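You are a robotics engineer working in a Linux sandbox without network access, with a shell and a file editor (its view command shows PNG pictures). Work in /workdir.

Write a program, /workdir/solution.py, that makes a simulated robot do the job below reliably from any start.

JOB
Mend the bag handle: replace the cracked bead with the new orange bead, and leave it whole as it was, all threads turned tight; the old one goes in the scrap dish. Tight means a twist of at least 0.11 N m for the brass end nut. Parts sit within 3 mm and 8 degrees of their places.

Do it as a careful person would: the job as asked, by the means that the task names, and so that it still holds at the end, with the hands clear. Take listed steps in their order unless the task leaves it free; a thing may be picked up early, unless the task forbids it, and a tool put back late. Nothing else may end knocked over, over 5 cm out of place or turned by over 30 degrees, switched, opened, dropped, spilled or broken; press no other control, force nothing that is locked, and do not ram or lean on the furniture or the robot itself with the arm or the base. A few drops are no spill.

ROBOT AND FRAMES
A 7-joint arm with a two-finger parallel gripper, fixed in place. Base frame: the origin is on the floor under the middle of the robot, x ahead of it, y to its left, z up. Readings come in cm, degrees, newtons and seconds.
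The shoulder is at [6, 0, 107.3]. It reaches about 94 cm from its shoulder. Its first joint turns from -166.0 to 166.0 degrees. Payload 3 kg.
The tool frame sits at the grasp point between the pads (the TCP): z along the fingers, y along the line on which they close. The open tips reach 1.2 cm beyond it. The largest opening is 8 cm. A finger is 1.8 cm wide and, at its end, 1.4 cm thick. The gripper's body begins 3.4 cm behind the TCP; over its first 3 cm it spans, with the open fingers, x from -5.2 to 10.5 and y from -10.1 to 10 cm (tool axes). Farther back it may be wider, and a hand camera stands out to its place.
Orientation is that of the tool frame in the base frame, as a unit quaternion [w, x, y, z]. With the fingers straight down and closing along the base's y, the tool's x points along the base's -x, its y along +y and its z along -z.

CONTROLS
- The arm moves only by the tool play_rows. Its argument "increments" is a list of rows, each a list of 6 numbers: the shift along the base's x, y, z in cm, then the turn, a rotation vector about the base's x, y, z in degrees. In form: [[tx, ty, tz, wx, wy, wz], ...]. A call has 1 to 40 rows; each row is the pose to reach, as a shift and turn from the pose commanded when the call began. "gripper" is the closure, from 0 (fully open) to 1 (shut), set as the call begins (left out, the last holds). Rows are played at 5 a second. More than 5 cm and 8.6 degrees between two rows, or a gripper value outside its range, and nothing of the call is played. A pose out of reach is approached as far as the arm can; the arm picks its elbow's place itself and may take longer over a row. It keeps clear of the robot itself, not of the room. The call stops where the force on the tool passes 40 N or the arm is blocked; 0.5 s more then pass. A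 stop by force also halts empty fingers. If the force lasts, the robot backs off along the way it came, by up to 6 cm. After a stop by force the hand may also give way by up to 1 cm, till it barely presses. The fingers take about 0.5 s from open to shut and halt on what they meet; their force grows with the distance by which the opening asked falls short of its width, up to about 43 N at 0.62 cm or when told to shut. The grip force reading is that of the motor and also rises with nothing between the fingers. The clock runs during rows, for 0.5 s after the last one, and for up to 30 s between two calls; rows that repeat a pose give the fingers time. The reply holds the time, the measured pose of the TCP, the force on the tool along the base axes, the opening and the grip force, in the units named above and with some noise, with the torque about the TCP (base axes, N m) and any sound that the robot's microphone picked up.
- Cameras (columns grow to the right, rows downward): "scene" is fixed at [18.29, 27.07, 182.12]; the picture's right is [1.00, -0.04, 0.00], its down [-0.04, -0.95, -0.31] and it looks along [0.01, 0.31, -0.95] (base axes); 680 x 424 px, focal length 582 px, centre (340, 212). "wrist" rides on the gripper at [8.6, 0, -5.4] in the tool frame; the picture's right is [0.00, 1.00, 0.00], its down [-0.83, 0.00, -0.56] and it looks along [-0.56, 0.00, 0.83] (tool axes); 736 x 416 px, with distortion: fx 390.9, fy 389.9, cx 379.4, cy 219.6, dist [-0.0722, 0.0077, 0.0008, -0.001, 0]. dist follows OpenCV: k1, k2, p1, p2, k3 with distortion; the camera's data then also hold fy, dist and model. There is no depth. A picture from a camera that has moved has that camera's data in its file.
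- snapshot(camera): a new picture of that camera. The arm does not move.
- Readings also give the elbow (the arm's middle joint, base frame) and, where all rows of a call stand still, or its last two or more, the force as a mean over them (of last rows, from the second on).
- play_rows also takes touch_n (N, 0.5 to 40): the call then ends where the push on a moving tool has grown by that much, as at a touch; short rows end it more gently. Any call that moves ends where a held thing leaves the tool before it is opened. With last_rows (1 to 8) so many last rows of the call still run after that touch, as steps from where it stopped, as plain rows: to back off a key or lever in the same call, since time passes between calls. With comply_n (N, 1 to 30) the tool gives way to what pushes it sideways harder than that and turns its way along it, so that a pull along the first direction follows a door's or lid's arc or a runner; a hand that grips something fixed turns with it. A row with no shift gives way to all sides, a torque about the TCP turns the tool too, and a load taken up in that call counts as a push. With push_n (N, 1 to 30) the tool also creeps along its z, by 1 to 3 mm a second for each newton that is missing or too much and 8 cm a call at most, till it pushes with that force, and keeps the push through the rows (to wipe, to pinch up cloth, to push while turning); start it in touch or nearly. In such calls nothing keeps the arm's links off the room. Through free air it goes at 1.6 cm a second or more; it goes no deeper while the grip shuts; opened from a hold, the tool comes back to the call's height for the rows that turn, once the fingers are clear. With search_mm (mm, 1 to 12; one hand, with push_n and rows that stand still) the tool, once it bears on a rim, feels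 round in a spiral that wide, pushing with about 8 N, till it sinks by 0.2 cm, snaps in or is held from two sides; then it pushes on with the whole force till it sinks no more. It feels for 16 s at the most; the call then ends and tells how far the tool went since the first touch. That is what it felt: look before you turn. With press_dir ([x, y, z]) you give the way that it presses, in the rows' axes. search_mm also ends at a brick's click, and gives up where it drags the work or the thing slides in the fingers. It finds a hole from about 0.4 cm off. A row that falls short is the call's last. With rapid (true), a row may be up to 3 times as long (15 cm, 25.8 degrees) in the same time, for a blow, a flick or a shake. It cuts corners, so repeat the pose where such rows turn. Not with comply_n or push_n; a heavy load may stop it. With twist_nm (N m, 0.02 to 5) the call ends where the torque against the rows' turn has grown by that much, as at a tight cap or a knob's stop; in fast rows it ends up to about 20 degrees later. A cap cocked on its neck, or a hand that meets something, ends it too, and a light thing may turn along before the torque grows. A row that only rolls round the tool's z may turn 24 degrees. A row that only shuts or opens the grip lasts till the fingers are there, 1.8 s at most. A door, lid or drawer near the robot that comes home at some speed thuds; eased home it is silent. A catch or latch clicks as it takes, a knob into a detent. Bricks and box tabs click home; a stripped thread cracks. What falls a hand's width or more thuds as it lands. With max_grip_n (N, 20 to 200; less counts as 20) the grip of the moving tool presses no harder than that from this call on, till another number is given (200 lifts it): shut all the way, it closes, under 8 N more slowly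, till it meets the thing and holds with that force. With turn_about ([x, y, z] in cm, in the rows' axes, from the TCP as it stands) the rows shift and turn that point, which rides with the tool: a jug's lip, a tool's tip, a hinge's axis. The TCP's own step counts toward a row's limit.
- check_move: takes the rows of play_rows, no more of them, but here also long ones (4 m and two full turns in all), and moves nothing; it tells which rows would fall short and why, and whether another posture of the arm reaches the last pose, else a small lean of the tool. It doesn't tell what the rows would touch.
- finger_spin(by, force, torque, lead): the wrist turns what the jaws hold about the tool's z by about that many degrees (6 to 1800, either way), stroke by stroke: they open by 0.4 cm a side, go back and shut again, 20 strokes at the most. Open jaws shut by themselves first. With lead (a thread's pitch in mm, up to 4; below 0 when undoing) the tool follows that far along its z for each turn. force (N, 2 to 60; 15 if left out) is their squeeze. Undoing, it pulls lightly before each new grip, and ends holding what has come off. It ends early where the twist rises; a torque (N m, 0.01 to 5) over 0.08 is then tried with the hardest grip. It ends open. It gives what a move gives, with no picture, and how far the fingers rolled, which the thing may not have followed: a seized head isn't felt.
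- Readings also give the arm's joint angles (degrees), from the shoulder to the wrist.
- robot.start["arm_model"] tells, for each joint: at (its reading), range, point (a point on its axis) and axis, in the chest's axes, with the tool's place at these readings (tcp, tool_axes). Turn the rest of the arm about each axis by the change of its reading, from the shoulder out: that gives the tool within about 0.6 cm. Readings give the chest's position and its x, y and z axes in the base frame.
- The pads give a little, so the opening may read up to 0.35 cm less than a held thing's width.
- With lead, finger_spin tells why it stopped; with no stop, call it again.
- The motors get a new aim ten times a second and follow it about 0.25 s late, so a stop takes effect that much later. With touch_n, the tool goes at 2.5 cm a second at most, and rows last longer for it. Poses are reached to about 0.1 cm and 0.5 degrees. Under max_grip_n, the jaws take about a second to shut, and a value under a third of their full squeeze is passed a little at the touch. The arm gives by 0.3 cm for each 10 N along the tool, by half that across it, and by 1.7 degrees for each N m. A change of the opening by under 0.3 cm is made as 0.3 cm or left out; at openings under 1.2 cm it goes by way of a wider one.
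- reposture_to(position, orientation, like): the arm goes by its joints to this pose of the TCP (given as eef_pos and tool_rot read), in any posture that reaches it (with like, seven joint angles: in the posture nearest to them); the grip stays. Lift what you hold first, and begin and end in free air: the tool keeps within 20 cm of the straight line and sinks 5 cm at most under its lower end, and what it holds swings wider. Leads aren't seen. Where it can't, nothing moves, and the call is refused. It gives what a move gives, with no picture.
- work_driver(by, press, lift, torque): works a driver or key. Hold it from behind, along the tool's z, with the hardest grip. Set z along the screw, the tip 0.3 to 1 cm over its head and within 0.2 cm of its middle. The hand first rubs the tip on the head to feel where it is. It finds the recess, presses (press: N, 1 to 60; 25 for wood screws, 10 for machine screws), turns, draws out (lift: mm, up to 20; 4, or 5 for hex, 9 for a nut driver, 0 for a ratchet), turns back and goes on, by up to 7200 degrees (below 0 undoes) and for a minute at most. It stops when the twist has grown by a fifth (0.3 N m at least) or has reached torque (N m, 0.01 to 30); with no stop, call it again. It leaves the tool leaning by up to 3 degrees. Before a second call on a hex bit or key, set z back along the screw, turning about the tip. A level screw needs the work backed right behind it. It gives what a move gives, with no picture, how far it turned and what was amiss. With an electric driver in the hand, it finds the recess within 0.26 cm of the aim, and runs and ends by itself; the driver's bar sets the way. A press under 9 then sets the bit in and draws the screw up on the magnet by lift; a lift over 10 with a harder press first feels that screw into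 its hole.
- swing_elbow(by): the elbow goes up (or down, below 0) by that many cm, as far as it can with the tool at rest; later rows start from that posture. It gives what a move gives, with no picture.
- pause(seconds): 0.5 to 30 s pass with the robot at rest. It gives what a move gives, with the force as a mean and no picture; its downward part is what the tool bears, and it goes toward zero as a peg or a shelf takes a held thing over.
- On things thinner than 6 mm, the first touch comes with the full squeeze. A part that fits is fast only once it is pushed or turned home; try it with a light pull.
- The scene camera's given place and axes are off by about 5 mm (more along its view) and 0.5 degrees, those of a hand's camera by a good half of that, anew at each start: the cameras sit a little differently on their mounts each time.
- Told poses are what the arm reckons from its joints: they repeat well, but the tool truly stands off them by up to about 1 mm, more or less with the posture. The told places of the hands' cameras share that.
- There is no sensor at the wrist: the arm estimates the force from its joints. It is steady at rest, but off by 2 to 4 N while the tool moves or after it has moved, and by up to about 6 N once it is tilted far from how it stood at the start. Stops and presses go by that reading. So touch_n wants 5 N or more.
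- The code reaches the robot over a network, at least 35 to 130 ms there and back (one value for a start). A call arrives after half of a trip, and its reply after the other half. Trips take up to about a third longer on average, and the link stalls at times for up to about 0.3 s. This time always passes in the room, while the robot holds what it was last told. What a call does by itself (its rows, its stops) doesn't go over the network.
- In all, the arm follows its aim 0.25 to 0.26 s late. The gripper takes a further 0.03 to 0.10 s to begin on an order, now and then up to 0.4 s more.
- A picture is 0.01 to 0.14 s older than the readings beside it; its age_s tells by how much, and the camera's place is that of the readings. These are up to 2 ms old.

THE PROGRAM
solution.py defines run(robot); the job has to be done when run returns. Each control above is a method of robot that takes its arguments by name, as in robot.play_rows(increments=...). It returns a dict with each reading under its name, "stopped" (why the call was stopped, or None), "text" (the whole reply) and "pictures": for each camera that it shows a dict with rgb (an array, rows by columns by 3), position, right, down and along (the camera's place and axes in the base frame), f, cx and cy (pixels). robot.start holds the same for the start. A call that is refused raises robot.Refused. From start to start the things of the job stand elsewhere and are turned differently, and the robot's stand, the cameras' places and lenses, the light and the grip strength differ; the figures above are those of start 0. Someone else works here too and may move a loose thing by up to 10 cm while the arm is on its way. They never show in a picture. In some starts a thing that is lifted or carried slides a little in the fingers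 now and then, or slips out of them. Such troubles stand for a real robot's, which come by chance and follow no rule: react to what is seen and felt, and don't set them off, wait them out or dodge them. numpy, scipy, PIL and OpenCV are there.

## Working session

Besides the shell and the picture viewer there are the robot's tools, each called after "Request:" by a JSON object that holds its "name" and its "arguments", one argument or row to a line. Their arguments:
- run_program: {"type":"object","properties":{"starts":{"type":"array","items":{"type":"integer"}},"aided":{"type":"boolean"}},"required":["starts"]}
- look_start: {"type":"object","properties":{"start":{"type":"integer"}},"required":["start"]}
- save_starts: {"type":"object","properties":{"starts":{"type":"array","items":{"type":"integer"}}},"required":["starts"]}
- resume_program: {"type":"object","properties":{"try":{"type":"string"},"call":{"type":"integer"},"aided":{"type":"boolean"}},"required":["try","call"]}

Start 0 reads:
time_s: 0.0
eef_pos: [48.11, 21.97, 111.88]
tool_rot: [0.0, -0.001, 1.0, 0.0]
wrist_force: [0.0, 0.0, 0.0]
wrist_torque: [0.0, 0.0, 0.0]
finger_gap: 7.99
gripper_force: 0.1
joint angles: [26.2, -14.4, 1.2, 127.3, 0.3, 67.1, 27.2]
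elbow: [6.01, 0.21, 140.0]
chest position: [0.01, -0.01, 107.29]
chest axes: [[1.0, 0.0, 0.0], [0.0, 1.0, 0.0], [0.0, 0.0, 1.0]]
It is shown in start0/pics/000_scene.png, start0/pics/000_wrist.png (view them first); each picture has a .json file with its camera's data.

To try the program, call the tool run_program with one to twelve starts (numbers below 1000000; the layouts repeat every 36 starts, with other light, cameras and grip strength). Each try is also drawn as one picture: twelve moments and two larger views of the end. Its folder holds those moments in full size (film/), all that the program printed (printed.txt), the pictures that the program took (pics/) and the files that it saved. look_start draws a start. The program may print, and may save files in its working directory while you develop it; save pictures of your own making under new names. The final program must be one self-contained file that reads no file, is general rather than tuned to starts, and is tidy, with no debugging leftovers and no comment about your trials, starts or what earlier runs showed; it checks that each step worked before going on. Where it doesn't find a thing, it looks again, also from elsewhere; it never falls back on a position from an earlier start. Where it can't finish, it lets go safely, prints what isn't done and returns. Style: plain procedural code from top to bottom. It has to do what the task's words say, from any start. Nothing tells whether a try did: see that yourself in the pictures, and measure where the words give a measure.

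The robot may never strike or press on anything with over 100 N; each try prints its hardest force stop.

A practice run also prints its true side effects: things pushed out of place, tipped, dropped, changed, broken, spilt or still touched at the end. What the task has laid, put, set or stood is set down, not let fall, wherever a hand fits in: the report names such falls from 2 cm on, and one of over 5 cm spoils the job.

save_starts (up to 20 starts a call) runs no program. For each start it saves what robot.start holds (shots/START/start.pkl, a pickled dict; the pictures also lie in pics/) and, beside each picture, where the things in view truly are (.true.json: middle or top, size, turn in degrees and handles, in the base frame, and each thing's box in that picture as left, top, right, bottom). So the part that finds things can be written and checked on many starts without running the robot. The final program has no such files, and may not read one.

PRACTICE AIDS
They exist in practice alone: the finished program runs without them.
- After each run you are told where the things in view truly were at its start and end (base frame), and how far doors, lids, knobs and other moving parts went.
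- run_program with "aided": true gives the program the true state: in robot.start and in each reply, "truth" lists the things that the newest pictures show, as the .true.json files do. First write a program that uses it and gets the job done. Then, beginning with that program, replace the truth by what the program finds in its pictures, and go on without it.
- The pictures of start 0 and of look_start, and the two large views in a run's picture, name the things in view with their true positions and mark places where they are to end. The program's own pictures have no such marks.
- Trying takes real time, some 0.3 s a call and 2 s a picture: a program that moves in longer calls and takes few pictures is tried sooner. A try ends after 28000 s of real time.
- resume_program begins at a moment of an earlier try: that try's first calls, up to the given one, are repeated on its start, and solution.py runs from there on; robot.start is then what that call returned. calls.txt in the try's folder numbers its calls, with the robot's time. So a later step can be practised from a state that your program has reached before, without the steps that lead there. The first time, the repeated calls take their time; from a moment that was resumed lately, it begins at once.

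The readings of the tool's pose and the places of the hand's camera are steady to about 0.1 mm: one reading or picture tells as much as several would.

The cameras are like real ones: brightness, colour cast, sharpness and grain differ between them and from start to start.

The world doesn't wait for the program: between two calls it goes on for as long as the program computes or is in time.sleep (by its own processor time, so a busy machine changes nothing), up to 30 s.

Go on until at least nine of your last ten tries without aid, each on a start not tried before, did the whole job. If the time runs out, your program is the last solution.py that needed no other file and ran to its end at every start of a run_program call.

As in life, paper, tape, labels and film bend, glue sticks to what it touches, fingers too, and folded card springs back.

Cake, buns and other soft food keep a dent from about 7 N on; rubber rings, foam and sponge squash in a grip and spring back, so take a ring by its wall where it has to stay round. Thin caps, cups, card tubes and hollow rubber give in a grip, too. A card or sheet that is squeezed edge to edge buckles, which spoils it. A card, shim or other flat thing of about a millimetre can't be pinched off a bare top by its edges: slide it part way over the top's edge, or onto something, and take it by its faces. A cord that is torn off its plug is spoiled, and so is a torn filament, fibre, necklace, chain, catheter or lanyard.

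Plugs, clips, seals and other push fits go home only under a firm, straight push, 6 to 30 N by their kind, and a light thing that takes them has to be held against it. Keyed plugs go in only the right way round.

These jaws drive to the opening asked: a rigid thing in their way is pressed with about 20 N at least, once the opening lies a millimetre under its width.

```bash
cd /workdir; ls -laR . | head -50; cat start0/pics/*.json
```

```text
.:
total 16
drwxr-xr-x  4 agent agent 4096 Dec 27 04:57 .
drwxr-xr-x 22 root  root  4096 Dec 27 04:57 ..
drwxr-xr-x  2 agent agent 4096 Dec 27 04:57 pics
drwxr-xr-x  3 agent agent 4096 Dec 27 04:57 start0

./pics:
total 8
drwxr-xr-x 2 agent agent 4096 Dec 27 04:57 .
drwxr-xr-x 4 agent agent 4096 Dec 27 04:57 ..

./start0:
total 12
drwxr-xr-x 3 agent agent 4096 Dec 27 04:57 .
drwxr-xr-x 4 agent agent 4096 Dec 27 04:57 ..
drwxr-xr-x 2 agent agent 4096 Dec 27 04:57 pics

./start0/pics:
total 888
drwxr-xr-x 2 agent agent   4096 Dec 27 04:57 .
drwxr-xr-x 3 agent agent   4096 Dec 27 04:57 ..
-rw-r--r-- 1 agent agent    196 Jan  1  1970 000_scene.json
-rw-r--r-- 1 agent agent 451566 Jan  1  1970 000_scene.png
-rw-r--r-- 1 agent agent    273 Jan  1  1970 000_wrist.json
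-rw-r--r-- 1 agent agent 438115 Jan  1  1970 000_wrist.png
{"position": [18.29, 27.07, 182.12], "right": [0.9992, -0.0403, 0.0], "down": [-0.0383, -0.9488, -0.3135], "along": [0.0126, 0.3132, -0.9496], "f": 582.5, "cx": 340.0, "cy": 212.0, "age_s": 0.026}{"position": [39.41, 22.01, 117.38], "right": [-0.0003, 1.0, -0.0015], "down": [0.8274, 0.0011, 0.5616], "along": [0.5616, -0.0011, -0.8275], "f": 390.9, "cx": 379.4, "cy": 219.6, "fy": 389.9, "dist": [-0.0722, 0.0077, 0.0008, -0.001, 0], "model": "radial", "age_s": 0.034}
```

View /workdir/start0/pics/000_scene.png

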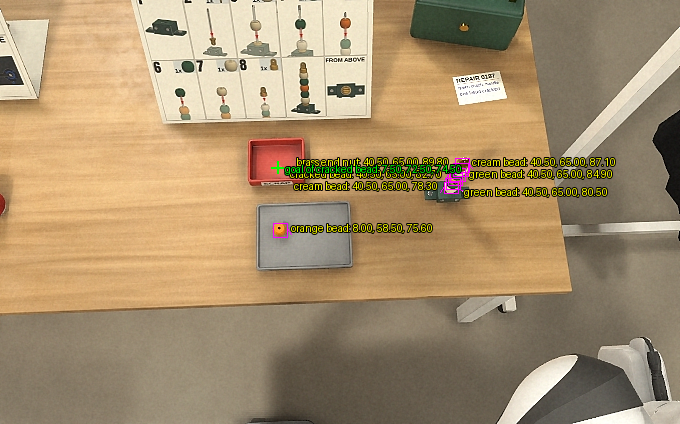

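View /workdir/start0/pics/000_wrist.png

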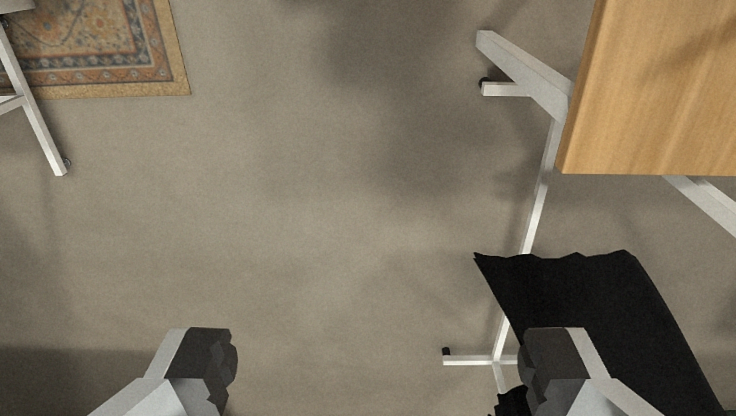

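Request:
{"name": "save_starts", "arguments": {
  "starts": [0,1,2,3,4,5,6,7,8,9,10,11,12,13,14,15,16,17,18,19]
}}

```text
shots/0: start.pkl, pics/000_scene.true.json, pics/000_wrist.true.json
shots/1: start.pkl, pics/000_scene.true.json, pics/000_wrist.true.json
shots/2: start.pkl, pics/000_scene.true.json, pics/000_wrist.true.json
shots/3: start.pkl, pics/000_scene.true.json, pics/000_wrist.true.json
shots/4: start.pkl, pics/000_scene.true.json, pics/000_wrist.true.json
shots/5: start.pkl, pics/000_scene.true.json, pics/000_wrist.true.json
shots/6: start.pkl, pics/000_scene.true.json, pics/000_wrist.true.json
shots/7: start.pkl, pics/000_scene.true.json, pics/000_wrist.true.json
shots/8: start.pkl, pics/000_scene.true.json, pics/000_wrist.true.json
shots/9: start.pkl, pics/000_scene.true.json, pics/000_wrist.true.json
shots/10: start.pkl, pics/000_scene.true.json, pics/000_wrist.true.json
shots/11: start.pkl, pics/000_scene.true.json, pics/000_wrist.true.json
shots/12: start.pkl, pics/000_scene.true.json, pics/000_wrist.true.json
shots/13: start.pkl, pics/000_scene.true.json, pics/000_wrist.true.json
shots/14: start.pkl, pics/000_scene.true.json, pics/000_wrist.true.json
shots/15: start.pkl, pics/000_scene.true.json, pics/000_wrist.true.json
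shots/16: start.pkl, pics/000_scene.true.json, pics/000_wrist.true.json
shots/17: start.pkl, pics/000_scene.true.json, pics/000_wrist.true.json
shots/18: start.pkl, pics/000_scene.true.json, pics/000_wrist.true.json
shots/19: start.pkl, pics/000_scene.true.json, pics/000_wrist.true.json
```

Request:
{"name": "look_start", "arguments": {
  "start": 1
}}

```text
time_s: 0.0
eef_pos: [-6.82, 41.15, 111.61]
tool_rot: [0.001, 0.001, 1.0, 0.001]
wrist_force: [0.0, 0.0, 0.0]
wrist_torque: [0.0, 0.0, 0.0]
finger_gap: 8.0
gripper_force: 0.0
joint angles: [78.2, -24.9, 25.9, 134.9, 11.3, 68.0, 97.9]
elbow: [1.09, -5.69, 139.09]
chest position: [0.01, -0.01, 107.3]
chest axes: [[1.0, 0.0004, 0.0], [-0.0004, 1.0, 0.0], [0.0, 0.0, 1.0]]
pictures: runs/002_start1/pics/000_scene.png, runs/002_start1/pics/000_wrist.png
```

```bash
cd /workdir; ls shots/0 shots/0/pics; cat shots/0/pics/000_scene.true.json; echo; cat shots/1/pics/000_scene.true.json; python3 -c "
import pickle
d=pickle.load(open('shots/0/start.pkl','rb'))
for k,v in d.items():
    if k=='pictures':
        for c,p in v.items():
            print(c,{a:(b if a!='rgb' else b.shape) for a,b in p.items()})
    else: print(k,v)
"; nproc; free -g; python3 -V; pip list 2>/dev/null
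```

```text
shots/0:
pics
start.pkl

shots/0/pics:
000_scene.json
000_scene.png
000_scene.true.json
000_wrist.json
000_wrist.png
000_wrist.true.json
{"time_s": 0.0, "things": [{"name": "cream bead", "centre": [40.5, 65.0, 78.3], "size": [2.5, 2.5, 2.2], "yaw": 0.0, "tilt": 0, "foot_top_z": [77.2, 79.4], "box": [444, 182, 458, 193]}, {"name": "green bead", "centre": [40.5, 65.0, 80.5], "size": [2.5, 2.5, 2.2], "yaw": 0.0, "tilt": 0, "foot_top_z": [79.4, 81.6], "box": [446, 178, 460, 189]}, {"name": "orange bead", "centre": [8.0, 58.5, 75.6], "size": [2.5, 2.5, 2.2], "yaw": 0.0, "tilt": 0, "foot_top_z": [74.5, 76.7], "box": [273, 223, 287, 237]}, {"name": "green bead", "centre": [40.5, 65.0, 84.9], "size": [2.5, 2.5, 2.2], "yaw": 0.0, "tilt": 0, "foot_top_z": [83.8, 86.0], "box": [450, 168, 465, 181]}, {"name": "cream bead", "centre": [40.5, 65.0, 87.1], "size": [2.5, 2.5, 2.2], "yaw": 0.0, "tilt": 0, "foot_top_z": [86.0, 88.2], "box": [453, 163, 468, 176]}, {"name": "brass end nut", "centre": [40.5, 65.0, 89.8], "size": [2.1, 2.1, 3.3], "yaw": 0.0, "tilt": 0, "foot_top_z": [88.2, 91.5], "box": [455, 158, 469, 172]}, {"name": "cracked bead", "centre": [40.5, 65.0, 82.7], "size": [2.5, 2.5, 2.2], "yaw": 0.0, "tilt": 0, "foot_top_z": [81.6, 83.8], "box": [448, 173, 462, 185]}, {"name": "scrap dish", "top": [7.5, 72.5, 74.5], "size": [9.6, 7.6], "yaw": 0.0}]}
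{"time_s": 0.0, "things": [{"name": "cream bead", "centre": [35.5, 60.0, 78.3], "size": [2.5, 2.5, 2.2], "yaw": 0.0, "tilt": 0, "foot_top_z": [77.2, 79.4], "box": [453, 191, 467, 203]}, {"name": "green bead", "centre": [35.5, 60.0, 80.5], "size": [2.5, 2.5, 2.2], "yaw": 0.0, "tilt": 0, "foot_top_z": [79.4, 81.6], "box": [456, 188, 470, 200]}, {"name": "orange bead", "centre": [3.0, 53.5, 75.6], "size": [2.5, 2.5, 2.2], "yaw": 0.0, "tilt": 0, "foot_top_z": [74.5, 76.7], "box": [295, 280, 310, 295]}, {"name": "green bead", "centre": [35.5, 60.0, 84.9], "size": [2.5, 2.5, 2.2], "yaw": 0.0, "tilt": 0, "foot_top_z": [83.8, 86.0], "box": [461, 180, 476, 192]}, {"name": "cream bead", "centre": [35.5, 60.0, 87.1], "size": [2.5, 2.5, 2.2], "yaw": 0.0, "tilt": 0, "foot_top_z": [86.0, 88.2], "box": [463, 174, 479, 188]}, {"name": "handle rod", "centre": [35.5, 60.0, 81.7], "size": [2.1, 2.1, 14.6], "yaw": 0.0, "tilt": 0, "foot_top_z": [74.4, 89.1]}, {"name": "brass end nut", "centre": [35.5, 60.0, 89.8], "size": [2.1, 2.1, 3.3], "yaw": 0.0, "tilt": 0, "foot_top_z": [88.2, 91.5], "box": [466, 170, 481, 185]}, {"name": "cracked bead", "centre": [35.5, 60.0, 82.7], "size": [2.5, 2.5, 2.2], "yaw": 0.0, "tilt": 0, "foot_top_z": [81.6, 83.8], "box": [458, 183, 473, 196]}, {"name": "scrap dish", "top": [15.5, 65.4, 74.5], "size": [9.6, 7.6], "yaw": -5.0}, {"name": "bead tray", "centre": [7.5, 52.5, 74.5], "size": [18.0, 13.0, 1.1], "yaw": 0.0, "tilt": 0, "foot_top_z": [74.0, 75.1], "box": [271, 238, 386, 335]}]}stopped None
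text time_s: 0.0
eef_pos: [48.11, 21.97, 111.88]
tool_rot: [0.0, -0.001, 1.0, 0.0]
wrist_force: [0.0, 0.0, 0.0]
wrist_torque: [0.0, 0.0, 0.0]
finger_gap: 7.99
gripper_force: 0.1
joint angles: [26.2, -14.4, 1.2, 127.3, 0.3, 67.1, 27.2]
elbow: [6.01, 0.21, 140.0]
chest position: [0.01, -0.01, 107.29]
chest axes: [[1.0, 0.0, 0.0], [0.0, 1.0, 0.0], [0.0, 0.0, 1.0]]
time_s 0.0
eef_pos [48.11, 21.97, 111.88]
tool_rot [0.0, -0.001, 1.0, 0.0]
wrist_force [0.0, 0.0, 0.0]
wrist_torque [0.0, 0.0, 0.0]
finger_gap 7.99
gripper_force 0.1
joint angles [26.2, -14.4, 1.2, 127.3, 0.3, 67.1, 27.2]
elbow [6.01, 0.21, 140.0]
chest position [0.01, -0.01, 107.29]
chest axes [[1.0, 0.0, 0.0], [0.0, 1.0, 0.0], [0.0, 0.0, 1.0]]
scene {'position': array([ 18.29,  27.07, 182.12]), 'right': array([ 0.9992, -0.0403,  0.    ]), 'down': array([-0.0383, -0.9488, -0.3135]), 'along': array([ 0.0126,  0.3132, -0.9496]), 'f': 582.5, 'cx': 340.0, 'cy': 212.0, 'age_s': 0.026, 'rgb': (424, 680, 3)}
wrist {'position': array([ 39.41,  22.01, 117.38]), 'right': array([-3.0e-04,  1.0e+00, -1.5e-03]), 'down': array([0.8274, 0.0011, 0.5616]), 'along': array([ 0.5616, -0.0011, -0.8275]), 'f': 390.9, 'cx': 379.4, 'cy': 219.6, 'fy': 389.9, 'dist': array([-0.0722,  0.0077,  0.0008, -0.001 ,  0.    ]), 'model': 'radial', 'age_s': 0.034, 'rgb': (416, 736, 3)}
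arm_model {'at': [26.25, -14.42, 1.22, 127.34, 0.32, 67.12, 27.23], 'range': [[-164.0, 164.0], [-99.0, 99.0], [-164.0, 164.0], [6.0, 174.0], [-164.0, 164.0], [-33.0, 179.0], [-209.0, 119.0]], 'point': [[6.0, 0.0, 0.0], [6.0, 0.0, 0.0], [-1.06, -3.48, 30.61], [6.03, 0.21, 32.66], [40.29, 17.95, 25.3], [40.29, 17.95, 25.3], [48.1, 21.98, 14.59]], 'axis': [[0.0, 0.0, 1.0], [-0.4423, 0.8969, 0.0], [-0.2233, -0.1101, 0.9685], [-0.4607, 0.8876, -0.0053], [0.8184, 0.4224, -0.3896], [-0.4587, 0.8886, -0.0001], [-0.0008, -0.0005, -1.0]], 'slides': [False, False, False, False, False, False, False], 'tcp': [48.1, 21.98, 4.59], 'tool_axes': [[-1.0, -0.0013, 0.0008], [-0.0013, 1.0, -0.0005], [-0.0008, -0.0005, -1.0]]}
2
               total        used        free      shared  buff/cache   available
Mem:               3           0           3           0           0           3
Swap:              0           0           0
Python 3.13.15
```

View /workdir/runs/002_start1/pics/000_scene.png

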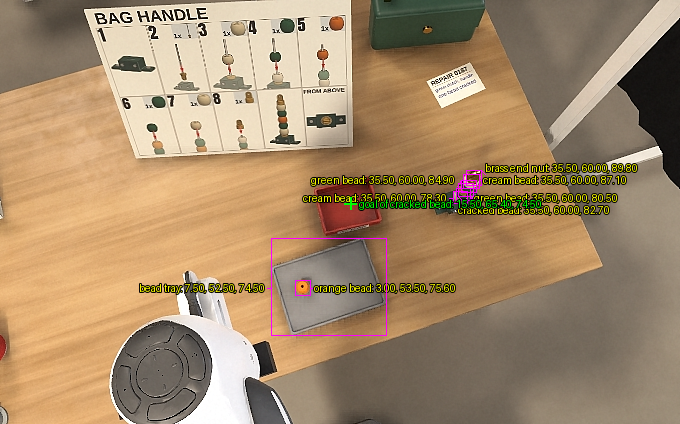

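Request:
{"name": "save_starts", "arguments": {
  "starts": [20,21,22,23,24,25,26,27,28,29,30,31,32,33,34,35]
}}

```text
shots/20: start.pkl, pics/000_scene.true.json, pics/000_wrist.true.json
shots/21: start.pkl, pics/000_scene.true.json, pics/000_wrist.true.json
shots/22: start.pkl, pics/000_scene.true.json, pics/000_wrist.true.json
shots/23: start.pkl, pics/000_scene.true.json, pics/000_wrist.true.json
shots/24: start.pkl, pics/000_scene.true.json, pics/000_wrist.true.json
shots/25: start.pkl, pics/000_scene.true.json, pics/000_wrist.true.json
shots/26: start.pkl, pics/000_scene.true.json, pics/000_wrist.true.json
shots/27: start.pkl, pics/000_scene.true.json, pics/000_wrist.true.json
shots/28: start.pkl, pics/000_scene.true.json, pics/000_wrist.true.json
shots/29: start.pkl, pics/000_scene.true.json, pics/000_wrist.true.json
shots/30: start.pkl, pics/000_scene.true.json, pics/000_wrist.true.json
shots/31: start.pkl, pics/000_scene.true.json, pics/000_wrist.true.json
shots/32: start.pkl, pics/000_scene.true.json, pics/000_wrist.true.json
shots/33: start.pkl, pics/000_scene.true.json, pics/000_wrist.true.json
shots/34: start.pkl, pics/000_scene.true.json, pics/000_wrist.true.json
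shots/35: start.pkl, pics/000_scene.true.json, pics/000_wrist.true.json
```

```bash
cd /workdir; mkdir -p tmp; cat > tmp/a.py <<'E'
import json,pickle,numpy as np,cv2
ims=[]
for s in range(36):
    d=pickle.load(open(f'shots/{s}/start.pkl','rb'))
    t=json.load(open(f'shots/{s}/pics/000_scene.true.json'))['things']
    tw=json.load(open(f'shots/{s}/pics/000_wrist.true.json'))['things']
    print(s,'eef',d['eef_pos'],d['tool_rot'],'cam',d['pictures']['scene']['position'],round(d['pictures']['scene']['f']), d['pictures']['scene']['rgb'].shape, d['pictures']['wrist']['rgb'].shape)
    print('    ',' | '.join(f"{x['name']} {x.get('centre',x.get('top'))} {x['yaw']}" for x in sorted(t,key=lambda x:x.get('centre',x.get('top'))[2])))
    im=d['pictures']['scene']['rgb'].copy(); im=cv2.resize(im,(680,424)); cv2.putText(im,str(s),(10,400),0,1.2,(255,255,0),2); ims.append(im)
for k in range(4):
    g=np.vstack([np.hstack(ims[k*9+r*3:k*9+r*3+3]) for r in range(3)])
    cv2.imwrite(f'tmp/g{k}.png',g[...,::-1])
E
python3 tmp/a.py
```

```text
0 eef [48.11, 21.97, 111.88] [0.0, -0.001, 1.0, 0.0] cam [ 18.29  27.07 182.12] 582 (424, 680, 3) (416, 736, 3)
     scrap dish [7.5, 72.5, 74.5] 0.0 | orange bead [8.0, 58.5, 75.6] 0.0 | cream bead [40.5, 65.0, 78.3] 0.0 | green bead [40.5, 65.0, 80.5] 0.0 | cracked bead [40.5, 65.0, 82.7] 0.0 | green bead [40.5, 65.0, 84.9] 0.0 | cream bead [40.5, 65.0, 87.1] 0.0 | brass end nut [40.5, 65.0, 89.8] 0.0
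1 eef [-6.82, 41.15, 111.61] [0.001, 0.001, 1.0, 0.001] cam [  4.22  37.14 180.56] 582 (424, 680, 3) (416, 736, 3)
     scrap dish [15.5, 65.4, 74.5] -5.0 | bead tray [7.5, 52.5, 74.5] 0.0 | orange bead [3.0, 53.5, 75.6] 0.0 | cream bead [35.5, 60.0, 78.3] 0.0 | green bead [35.5, 60.0, 80.5] 0.0 | handle rod [35.5, 60.0, 81.7] 0.0 | cracked bead [35.5, 60.0, 82.7] 0.0 | green bead [35.5, 60.0, 84.9] 0.0 | cream bead [35.5, 60.0, 87.1] 0.0 | brass end nut [35.5, 60.0, 89.8] 0.0
2 eef [-4.34, 38.21, 109.68] [0.0, 0.0, 1.0, 0.0] cam [  0.95  36.58 175.59] 528 (424, 680, 3) (416, 736, 3)
     scrap dish [26.7, 49.9, 74.5] -135.0 | bead tray [7.5, 52.5, 74.5] 0.0 | orange bead [3.0, 53.5, 75.6] 0.0 | cream bead [35.5, 60.0, 78.3] 0.0 | green bead [35.5, 60.0, 80.5] 0.0 | handle rod [35.5, 60.0, 81.7] 0.0 | cracked bead [35.5, 60.0, 82.7] 0.0 | green bead [35.5, 60.0, 84.9] 0.0 | cream bead [35.5, 60.0, 87.1] 0.0 | brass end nut [35.5, 60.0, 89.8] 0.0
3 eef [9.81, 42.35, 106.64] [0.0, 0.0, 1.0, 0.0] cam [-10.07  25.98 214.54] 582 (424, 680, 3) (416, 736, 3)
     scrap dish [7.5, 67.5, 74.5] 0.0 | bead tray [12.5, 52.5, 74.5] 0.0 | scrap dish [7.5, 67.5, 75.3] 0.0 | orange bead [8.0, 53.5, 75.6] 0.0 | cream bead [40.5, 60.0, 78.3] 0.0 | green bead [40.5, 60.0, 80.5] 0.0 | handle rod [40.5, 60.0, 81.7] 0.0 | cracked bead [40.5, 60.0, 82.7] 0.0 | green bead [40.5, 60.0, 84.9] 0.0 | cream bead [40.5, 60.0, 87.1] 0.0 | brass end nut [40.5, 60.0, 89.8] 0.0
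4 eef [32.7, 45.42, 107.57] [0.001, -0.001, 1.0, -0.001] cam [ 15.88  23.31 180.79] 582 (424, 680, 3) (416, 736, 3)
     scrap dish [42.4, 46.0, 74.5] -45.0 | bead tray [35.4, 31.8, 74.5] -45.0 | scrap dish [42.4, 46.0, 75.3] -45.0 | orange bead [32.9, 35.7, 75.6] -45.0 | cream bead [60.5, 17.3, 78.3] -45.0 | green bead [60.5, 17.3, 80.5] -45.0 | handle rod [60.5, 17.3, 81.7] -45.0 | cracked bead [60.5, 17.3, 82.7] -45.0 | green bead [60.5, 17.3, 84.9] -45.0 | cream bead [60.5, 17.3, 87.1] -45.0 | bag handle leaflet [53.1, 65.6, 87.3] -56.0 | brass end nut [60.5, 17.3, 89.8] -45.0
5 eef [20.95, 47.26, 108.07] [0.0, 0.0, 1.0, 0.0] cam [-41.26  29.15 138.09] 582 (424, 680, 3) (416, 736, 3)
     scrap dish [33.9, 56.0, 74.5] -81.0 | bead tray [17.5, 47.5, 74.5] 0.0 | scrap dish [33.9, 56.0, 75.3] -81.0 | orange bead [13.0, 48.5, 75.6] 0.0 | cream bead [45.5, 55.0, 78.3] 0.0 | green bead [45.5, 55.0, 80.5] 0.0 | handle rod [45.5, 55.0, 81.7] 0.0 | cracked bead [45.5, 55.0, 82.7] 0.0 | green bead [45.5, 55.0, 84.9] 0.0 | cream bead [45.5, 55.0, 87.1] 0.0 | brass end nut [45.5, 55.0, 89.8] 0.0
6 eef [31.53, 46.22, 107.27] [0.0, 0.0, 1.0, 0.0] cam [-18.05  21.31 206.41] 582 (424, 680, 3) (416, 736, 3)
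     scrap dish [2.5, 72.5, 74.5] 0.0 | bead tray [7.5, 57.5, 74.5] 0.0 | orange bead [3.0, 58.5, 75.6] 0.0 | cream bead [35.5, 65.0, 78.3] 0.0 | green bead [35.5, 65.0, 80.5] 0.0 | handle rod [35.5, 65.0, 81.7] 0.0 | cracked bead [35.5, 65.0, 82.7] 0.0 | green bead [35.5, 65.0, 84.9] 0.0 | cream bead [35.5, 65.0, 87.1] 0.0 | brass end nut [35.5, 65.0, 89.8] 0.0
7 eef [36.18, 42.74, 107.69] [0.0, 0.0, 1.0, 0.0] cam [ -2.87  39.04 179.31] 514 (424, 680, 3) (416, 736, 3)
     scrap dish [2.5, 72.5, 74.5] 0.0 | orange bead [3.0, 58.5, 75.6] 0.0 | cream bead [35.5, 65.0, 78.3] 0.0 | green bead [35.5, 65.0, 80.5] 0.0 | handle rod [35.5, 65.0, 81.7] 0.0 | cracked bead [35.5, 65.0, 82.7] 0.0 | green bead [35.5, 65.0, 84.9] 0.0 | cream bead [35.5, 65.0, 87.1] 0.0 | brass end nut [35.5, 65.0, 89.8] 0.0
8 eef [19.65, 35.15, 105.57] [0.0, 0.0, 1.0, 0.0] cam [ 12.03  34.58 178.96] 582 (424, 680, 3) (416, 736, 3)
     scrap dish [12.5, 72.5, 74.5] 0.0 | bead tray [17.5, 57.5, 74.5] 0.0 | orange bead [13.0, 58.5, 75.6] 0.0 | cream bead [45.5, 65.0, 78.3] 0.0 | green bead [45.5, 65.0, 80.5] 0.0 | handle rod [45.5, 65.0, 81.7] 0.0 | cracked bead [45.5, 65.0, 82.7] 0.0 | green bead [45.5, 65.0, 84.9] 0.0 | cream bead [45.5, 65.0, 87.1] 0.0 | brass end nut [45.5, 65.0, 89.8] 0.0
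9 eef [8.08, 44.09, 108.11] [0.001, 0.0, 1.0, -0.001] cam [ 12.03  34.82 171.7 ] 542 (424, 680, 3) (416, 736, 3)
     scrap dish [12.5, 72.5, 74.5] 0.0 | bead tray [17.5, 57.5, 74.5] 0.0 | scrap dish [12.5, 72.5, 75.3] 0.0 | orange bead [13.0, 58.5, 75.6] 0.0 | cream bead [45.5, 65.0, 78.3] 0.0 | green bead [45.5, 65.0, 80.5] 0.0 | handle rod [45.5, 65.0, 81.7] 0.0 | cracked bead [45.5, 65.0, 82.7] 0.0 | green bead [45.5, 65.0, 84.9] 0.0 | cream bead [45.5, 65.0, 87.1] 0.0 | brass end nut [45.5, 65.0, 89.8] 0.0
10 eef [35.36, 36.64, 109.02] [0.001, -0.002, 1.0, -0.001] cam [ 15.34  29.17 175.29] 519 (424, 680, 3) (416, 736, 3)
     scrap dish [2.5, 72.5, 74.5] 0.0 | orange bead [3.0, 58.5, 75.6] 0.0 | cream bead [35.5, 65.0, 78.3] 0.0 | green bead [35.5, 65.0, 80.5] 0.0 | handle rod [35.5, 65.0, 81.7] 0.0 | cracked bead [35.5, 65.0, 82.7] 0.0 | green bead [35.5, 65.0, 84.9] 0.0 | cream bead [35.5, 65.0, 87.1] 0.0 | brass end nut [35.5, 65.0, 89.8] 0.0
11 eef [-16.47, 45.6, 112.94] [0.0, 0.0, 1.0, 0.0] cam [ -2.56  46.37 175.99] 522 (424, 680, 3) (416, 736, 3)
     scrap dish [24.4, 61.5, 74.5] -70.0 | orange bead [3.0, 58.5, 75.6] 0.0 | cream bead [35.5, 65.0, 78.3] 0.0 | green bead [35.5, 65.0, 80.5] 0.0 | handle rod [35.5, 65.0, 81.7] 0.0 | cracked bead [35.5, 65.0, 82.7] 0.0 | green bead [35.5, 65.0, 84.9] 0.0 | cream bead [35.5, 65.0, 87.1] 0.0 | brass end nut [35.5, 65.0, 89.8] 0.0
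12 eef [-7.6, 47.94, 113.2] [-0.001, 0.0, 1.0, 0.001] cam [  4.13  33.45 178.4 ] 540 (424, 680, 3) (416, 736, 3)
     scrap dish [32.2, 73.5, 74.5] 75.0 | bead tray [12.5, 57.5, 74.5] 0.0 | orange bead [8.0, 58.5, 75.6] 0.0 | cream bead [40.5, 65.0, 78.3] 0.0 | green bead [40.5, 65.0, 80.5] 0.0 | handle rod [40.5, 65.0, 81.7] 0.0 | cracked bead [40.5, 65.0, 82.7] 0.0 | green bead [40.5, 65.0, 84.9] 0.0 | cream bead [40.5, 65.0, 87.1] 0.0 | brass end nut [40.5, 65.0, 89.8] 0.0
13 eef [22.12, 36.34, 108.55] [0.0, 0.0, 1.0, 0.0] cam [ 19.64  28.14 173.77] 582 (424, 680, 3) (416, 736, 3)
     scrap dish [12.5, 67.5, 74.5] 0.0 | bead tray [17.5, 52.5, 74.5] 0.0 | orange bead [13.0, 53.5, 75.6] 0.0 | cream bead [45.5, 60.0, 78.3] 0.0 | green bead [45.5, 60.0, 80.5] 0.0 | handle rod [45.5, 60.0, 81.7] 0.0 | cracked bead [45.5, 60.0, 82.7] 0.0 | green bead [45.5, 60.0, 84.9] 0.0 | cream bead [45.5, 60.0, 87.1] 0.0 | brass end nut [45.5, 60.0, 89.8] 0.0
14 eef [38.98, 24.85, 111.75] [0.001, -0.001, 1.0, -0.001] cam [ 19.44  19.46 177.05] 582 (424, 680, 3) (416, 736, 3)
     scrap dish [2.5, 72.5, 74.5] 0.0 | orange bead [3.0, 58.5, 75.6] 0.0 | cream bead [35.5, 65.0, 78.3] 0.0 | green bead [35.5, 65.0, 80.5] 0.0 | handle rod [35.5, 65.0, 81.7] 0.0 | cracked bead [35.5, 65.0, 82.7] 0.0 | green bead [35.5, 65.0, 84.9] 0.0 | cream bead [35.5, 65.0, 87.1] 0.0 | brass end nut [35.5, 65.0, 89.8] 0.0
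15 eef [-7.2, 40.76, 107.27] [0.0, 0.0, 1.0, 0.0] cam [ -6.46  31.31 174.11] 522 (424, 680, 3) (416, 736, 3)
     scrap dish [36.2, 48.7, 74.5] 63.0 | bead tray [17.5, 52.5, 74.5] 0.0 | orange bead [13.0, 53.5, 75.6] 0.0 | cream bead [45.5, 60.0, 78.3] 0.0 | green bead [45.5, 60.0, 80.5] 0.0 | handle rod [45.5, 60.0, 81.7] 0.0 | cracked bead [45.5, 60.0, 82.7] 0.0 | green bead [45.5, 60.0, 84.9] 0.0 | cream bead [45.5, 60.0, 87.1] 0.0 | brass end nut [45.5, 60.0, 89.8] 0.0
16 eef [36.41, 32.07, 110.39] [0.0, 0.0, 1.0, 0.0] cam [  6.7   34.14 178.57] 553 (424, 680, 3) (416, 736, 3)
     scrap dish [7.5, 72.5, 74.5] 0.0 | orange bead [8.0, 58.5, 75.6] 0.0 | cream bead [40.5, 65.0, 78.3] 0.0 | green bead [40.5, 65.0, 80.5] 0.0 | handle rod [40.5, 65.0, 81.7] 0.0 | cracked bead [40.5, 65.0, 82.7] 0.0 | green bead [40.5, 65.0, 84.9] 0.0 | cream bead [40.5, 65.0, 87.1] 0.0 | brass end nut [40.5, 65.0, 89.8] 0.0
17 eef [10.71, 41.96, 112.37] [0.0, 0.0, 1.0, 0.0] cam [-45.35  26.34 153.13] 582 (424, 680, 3) (416, 736, 3)
     scrap dish [7.5, 72.5, 74.5] 0.0 | bead tray [12.5, 57.5, 74.5] 0.0 | orange bead [8.0, 58.5, 75.6] 0.0 | cream bead [40.5, 65.0, 78.3] 0.0 | green bead [40.5, 65.0, 80.5] 0.0 | handle rod [40.5, 65.0, 81.7] 0.0 | cracked bead [40.5, 65.0, 82.7] 0.0 | green bead [40.5, 65.0, 84.9] 0.0 | cream bead [40.5, 65.0, 87.1] 0.0 | brass end nut [40.5, 65.0, 89.8] 0.0
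18 eef [-15.02, 46.12, 112.25] [0.0, -0.001, 1.0, 0.0] cam [ -4.29  38.75 176.84] 517 (424, 680, 3) (416, 736, 3)
     scrap dish [2.5, 67.5, 74.5] 0.0 | bead tray [7.5, 52.5, 74.5] 0.0 | orange bead [3.0, 53.5, 75.6] 0.0 | cream bead [35.5, 60.0, 78.3] 0.0 | green bead [35.5, 60.0, 80.5] 0.0 | handle rod [35.5, 60.0, 81.7] 0.0 | cracked bead [35.5, 60.0, 82.7] 0.0 | green bead [35.5, 60.0, 84.9] 0.0 | cream bead [35.5, 60.0, 87.1] 0.0 | brass end nut [35.5, 60.0, 89.8] 0.0
19 eef [40.49, 26.73, 108.47] [0.0, 0.0, 1.0, 0.0] cam [ 17.66  40.14 182.59] 562 (424, 680, 3) (416, 736, 3)
     scrap dish [43.1, 73.3, 74.5] 174.0 | orange bead [18.0, 58.5, 75.6] 0.0 | cream bead [50.5, 65.0, 78.3] 0.0 | green bead [50.5, 65.0, 80.5] 0.0 | handle rod [50.5, 65.0, 81.7] 0.0 | cracked bead [50.5, 65.0, 82.7] 0.0 | green bead [50.5, 65.0, 84.9] 0.0 | cream bead [50.5, 65.0, 87.1] 0.0 | brass end nut [50.5, 65.0, 89.8] 0.0
20 eef [40.54, 27.52, 107.37] [0.0, -0.001, 1.0, 0.0] cam [-56.21  28.89 137.31] 582 (424, 680, 3) (416, 736, 3)
     scrap dish [7.5, 62.5, 74.5] 0.0 | orange bead [8.0, 48.5, 75.6] 0.0 | cream bead [40.5, 55.0, 78.3] 0.0 | green bead [40.5, 55.0, 80.5] 0.0 | handle rod [40.5, 55.0, 81.7] 0.0 | cracked bead [40.5, 55.0, 82.7] 0.0 | green bead [40.5, 55.0, 84.9] 0.0 | cream bead [40.5, 55.0, 87.1] 0.0 | brass end nut [40.5, 55.0, 89.8] 0.0
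21 eef [-1.98, 49.3, 107.54] [0.0, 0.001, 1.0, 0.001] cam [-18.16  41.44 180.57] 582 (424, 680, 3) (416, 736, 3)
     scrap dish [21.4, 72.0, 74.5] -169.0 | bead tray [7.5, 57.5, 74.5] 0.0 | orange bead [3.0, 58.5, 75.6] 0.0 | cream bead [35.5, 65.0, 78.3] 0.0 | green bead [35.5, 65.0, 80.5] 0.0 | handle rod [35.5, 65.0, 81.7] 0.0 | cracked bead [35.5, 65.0, 82.7] 0.0 | green bead [35.5, 65.0, 84.9] 0.0 | cream bead [35.5, 65.0, 87.1] 0.0 | brass end nut [35.5, 65.0, 89.8] 0.0
22 eef [40.72, 21.42, 116.02] [0.001, 0.0, 1.0, 0.0] cam [-43.88  57.53 165.6 ] 485 (424, 680, 3) (416, 736, 3)
     scrap dish [29.4, 63.8, 74.5] 99.0 | orange bead [8.0, 63.5, 75.6] 0.0 | cream bead [40.5, 70.0, 78.3] 0.0 | green bead [40.5, 70.0, 80.5] 0.0 | cracked bead [40.5, 70.0, 82.7] 0.0 | green bead [40.5, 70.0, 84.9] 0.0 | cream bead [40.5, 70.0, 87.1] 0.0 | brass end nut [40.5, 70.0, 89.8] 0.0
23 eef [5.06, 47.13, 106.46] [0.0, 0.0, 1.0, 0.001] cam [  9.35  38.97 175.91] 541 (424, 680, 3) (416, 736, 3)
     scrap dish [36.1, 58.3, 74.5] 22.0 | bead tray [17.5, 57.5, 74.5] 0.0 | orange bead [13.0, 58.5, 75.6] 0.0 | cream bead [45.5, 65.0, 78.3] 0.0 | green bead [45.5, 65.0, 80.5] 0.0 | handle rod [45.5, 65.0, 81.7] 0.0 | cracked bead [45.5, 65.0, 82.7] 0.0 | green bead [45.5, 65.0, 84.9] 0.0 | cream bead [45.5, 65.0, 87.1] 0.0 | brass end nut [45.5, 65.0, 89.8] 0.0
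24 eef [44.38, 33.25, 112.21] [0.001, -0.001, 1.0, -0.001] cam [ -1.86  19.13 207.62] 582 (424, 680, 3) (416, 736, 3)
     scrap dish [17.5, 62.5, 74.5] 0.0 | orange bead [18.0, 48.5, 75.6] 0.0 | cream bead [50.5, 55.0, 78.3] 0.0 | green bead [50.5, 55.0, 80.5] 0.0 | handle rod [50.5, 55.0, 81.7] 0.0 | cracked bead [50.5, 55.0, 82.7] 0.0 | green bead [50.5, 55.0, 84.9] 0.0 | cream bead [50.5, 55.0, 87.1] 0.0 | brass end nut [50.5, 55.0, 89.8] 0.0
25 eef [25.83, 40.57, 115.19] [0.0, 0.0, 1.0, 0.0] cam [ -8.88  28.31 208.81] 582 (424, 680, 3) (416, 736, 3)
     scrap dish [12.5, 72.5, 74.5] 0.0 | bead tray [17.5, 57.5, 74.5] 0.0 | orange bead [13.0, 58.5, 75.6] 0.0 | cream bead [45.5, 65.0, 78.3] 0.0 | green bead [45.5, 65.0, 80.5] 0.0 | handle rod [45.5, 65.0, 81.7] 0.0 | cracked bead [45.5, 65.0, 82.7] 0.0 | green bead [45.5, 65.0, 84.9] 0.0 | cream bead [45.5, 65.0, 87.1] 0.0 | brass end nut [45.5, 65.0, 89.8] 0.0
26 eef [40.07, 26.14, 108.52] [0.0, -0.001, 1.0, 0.0] cam [-10.36  33.95 180.93] 550 (424, 680, 3) (416, 736, 3)
     scrap dish [23.6, 68.5, 74.5] -103.0 | orange bead [3.0, 58.5, 75.6] 0.0 | cream bead [35.5, 65.0, 78.3] 0.0 | green bead [35.5, 65.0, 80.5] 0.0 | cracked bead [35.5, 65.0, 82.7] 0.0 | green bead [35.5, 65.0, 84.9] 0.0 | cream bead [35.5, 65.0, 87.1] 0.0 | brass end nut [35.5, 65.0, 89.8] 0.0
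27 eef [-5.48, 48.18, 111.63] [0.0, -0.001, 1.0, 0.0] cam [ 75.14  26.98 162.08] 501 (424, 680, 3) (416, 736, 3)
     scrap dish [40.0, 66.3, 74.5] -87.0 | orange bead [18.0, 53.5, 75.6] 0.0 | cream bead [50.5, 60.0, 78.3] 0.0 | green bead [50.5, 60.0, 80.5] 0.0 | handle rod [50.5, 60.0, 81.7] 0.0 | cracked bead [50.5, 60.0, 82.7] 0.0 | green bead [50.5, 60.0, 84.9] 0.0 | cream bead [50.5, 60.0, 87.1] 0.0 | brass end nut [50.5, 60.0, 89.8] 0.0
28 eef [44.63, 27.11, 107.26] [0.0, 0.0, 1.0, 0.0] cam [ 78.66 -11.55 160.02] 541 (424, 680, 3) (416, 736, 3)
     scrap dish [61.7, 32.3, 74.5] 46.0 | bead tray [38.9, 35.4, 74.5] -45.0 | scrap dish [61.7, 32.3, 75.3] 46.0 | orange bead [36.4, 39.2, 75.6] -45.0 | cream bead [64.0, 20.9, 78.3] -45.0 | green bead [64.0, 20.9, 80.5] -45.0 | handle rod [64.0, 20.9, 81.7] -45.0 | cracked bead [64.0, 20.9, 82.7] -45.0 | green bead [64.0, 20.9, 84.9] -45.0 | cream bead [64.0, 20.9, 87.1] -45.0 | brass end nut [64.0, 20.9, 89.8] -45.0
29 eef [1.23, 50.64, 112.74] [0.0, 0.0, 1.0, 0.0] cam [ 20.75  32.54 173.81] 582 (424, 680, 3) (416, 736, 3)
     scrap dish [34.7, 73.3, 74.5] 85.0 | bead tray [17.5, 62.5, 74.5] 0.0 | orange bead [13.0, 63.5, 75.6] 0.0 | cream bead [45.5, 70.0, 78.3] 0.0 | green bead [45.5, 70.0, 80.5] 0.0 | handle rod [45.5, 70.0, 81.7] 0.0 | cracked bead [45.5, 70.0, 82.7] 0.0 | green bead [45.5, 70.0, 84.9] 0.0 | cream bead [45.5, 70.0, 87.1] 0.0 | brass end nut [45.5, 70.0, 89.8] 0.0
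30 eef [49.99, 18.69, 114.91] [0.0, 0.0, 1.0, 0.0] cam [ 28.32  33.49 181.73] 538 (424, 680, 3) (416, 736, 3)
     scrap dish [17.5, 67.5, 74.5] 0.0 | orange bead [18.0, 53.5, 75.6] 0.0 | cream bead [50.5, 60.0, 78.3] 0.0 | green bead [50.5, 60.0, 80.5] 0.0 | handle rod [50.5, 60.0, 81.7] 0.0 | cracked bead [50.5, 60.0, 82.7] 0.0 | green bead [50.5, 60.0, 84.9] 0.0 | cream bead [50.5, 60.0, 87.1] 0.0 | brass end nut [50.5, 60.0, 89.8] 0.0
31 eef [27.19, 48.91, 112.89] [0.0, 0.0, 1.0, 0.0] cam [ 13.42  18.17 213.32] 582 (424, 680, 3) (416, 736, 3)
     bead tray [22.5, 52.5, 74.5] 0.0 | scrap dish [17.5, 67.5, 75.3] 0.0 | orange bead [18.0, 53.5, 75.6] 0.0 | cream bead [50.5, 60.0, 78.3] 0.0 | green bead [50.5, 60.0, 80.5] 0.0 | handle rod [50.5, 60.0, 81.7] 0.0 | cracked bead [50.5, 60.0, 82.7] 0.0 | green bead [50.5, 60.0, 84.9] 0.0 | cream bead [50.5, 60.0, 87.1] 0.0 | brass end nut [50.5, 60.0, 89.8] 0.0
32 eef [-9.16, 42.17, 108.39] [0.0, 0.0, 1.0, -0.001] cam [6.0000e-02 3.4870e+01 1.7753e+02] 489 (424, 680, 3) (416, 736, 3)
     scrap dish [7.5, 67.5, 74.5] 0.0 | bead tray [12.5, 52.5, 74.5] 0.0 | orange bead [8.0, 53.5, 75.6] 0.0 | cream bead [40.5, 60.0, 78.3] 0.0 | green bead [40.5, 60.0, 80.5] 0.0 | handle rod [40.5, 60.0, 81.7] 0.0 | cracked bead [40.5, 60.0, 82.7] 0.0 | green bead [40.5, 60.0, 84.9] 0.0 | cream bead [40.5, 60.0, 87.1] 0.0 | brass end nut [40.5, 60.0, 89.8] 0.0
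33 eef [40.86, 11.47, 115.8] [0.001, -0.001, 1.0, 0.0] cam [ 13.28  24.34 180.5 ] 580 (424, 680, 3) (416, 736, 3)
     scrap dish [12.5, 67.5, 74.5] 0.0 | orange bead [13.0, 53.5, 75.6] 0.0 | cream bead [45.5, 60.0, 78.3] 0.0 | green bead [45.5, 60.0, 80.5] 0.0 | handle rod [45.5, 60.0, 81.7] 0.0 | cracked bead [45.5, 60.0, 82.7] 0.0 | green bead [45.5, 60.0, 84.9] 0.0 | cream bead [45.5, 60.0, 87.1] 0.0 | brass end nut [45.5, 60.0, 89.8] 0.0
34 eef [39.82, 10.02, 108.7] [0.0, 0.0, 1.0, 0.0] cam [  5.22  27.31 182.61] 548 (424, 680, 3) (416, 736, 3)
     scrap dish [35.3, 55.0, 74.5] -16.0 | orange bead [13.0, 53.5, 75.6] 0.0 | cream bead [45.5, 60.0, 78.3] 0.0 | green bead [45.5, 60.0, 80.5] 0.0 | cracked bead [45.5, 60.0, 82.7] 0.0 | green bead [45.5, 60.0, 84.9] 0.0 | cream bead [45.5, 60.0, 87.1] 0.0 | brass end nut [45.5, 60.0, 89.8] 0.0
35 eef [23.86, 41.54, 110.82] [0.0, 0.001, 1.0, 0.0] cam [ 32.9   24.22 177.68] 544 (424, 680, 3) (416, 736, 3)
     scrap dish [49.5, 53.0, 74.5] -45.0 | bead tray [42.4, 38.9, 74.5] -45.0 | orange bead [40.0, 42.8, 75.6] -45.0 | cream bead [67.5, 24.4, 78.3] -45.0 | green bead [67.5, 24.4, 80.5] -45.0 | handle rod [67.5, 24.4, 81.7] -45.0 | cracked bead [67.5, 24.4, 82.7] -45.0 | green bead [67.5, 24.4, 84.9] -45.0 | cream bead [67.5, 24.4, 87.1] -45.0 | brass end nut [67.5, 24.4, 89.8] -45.0
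```

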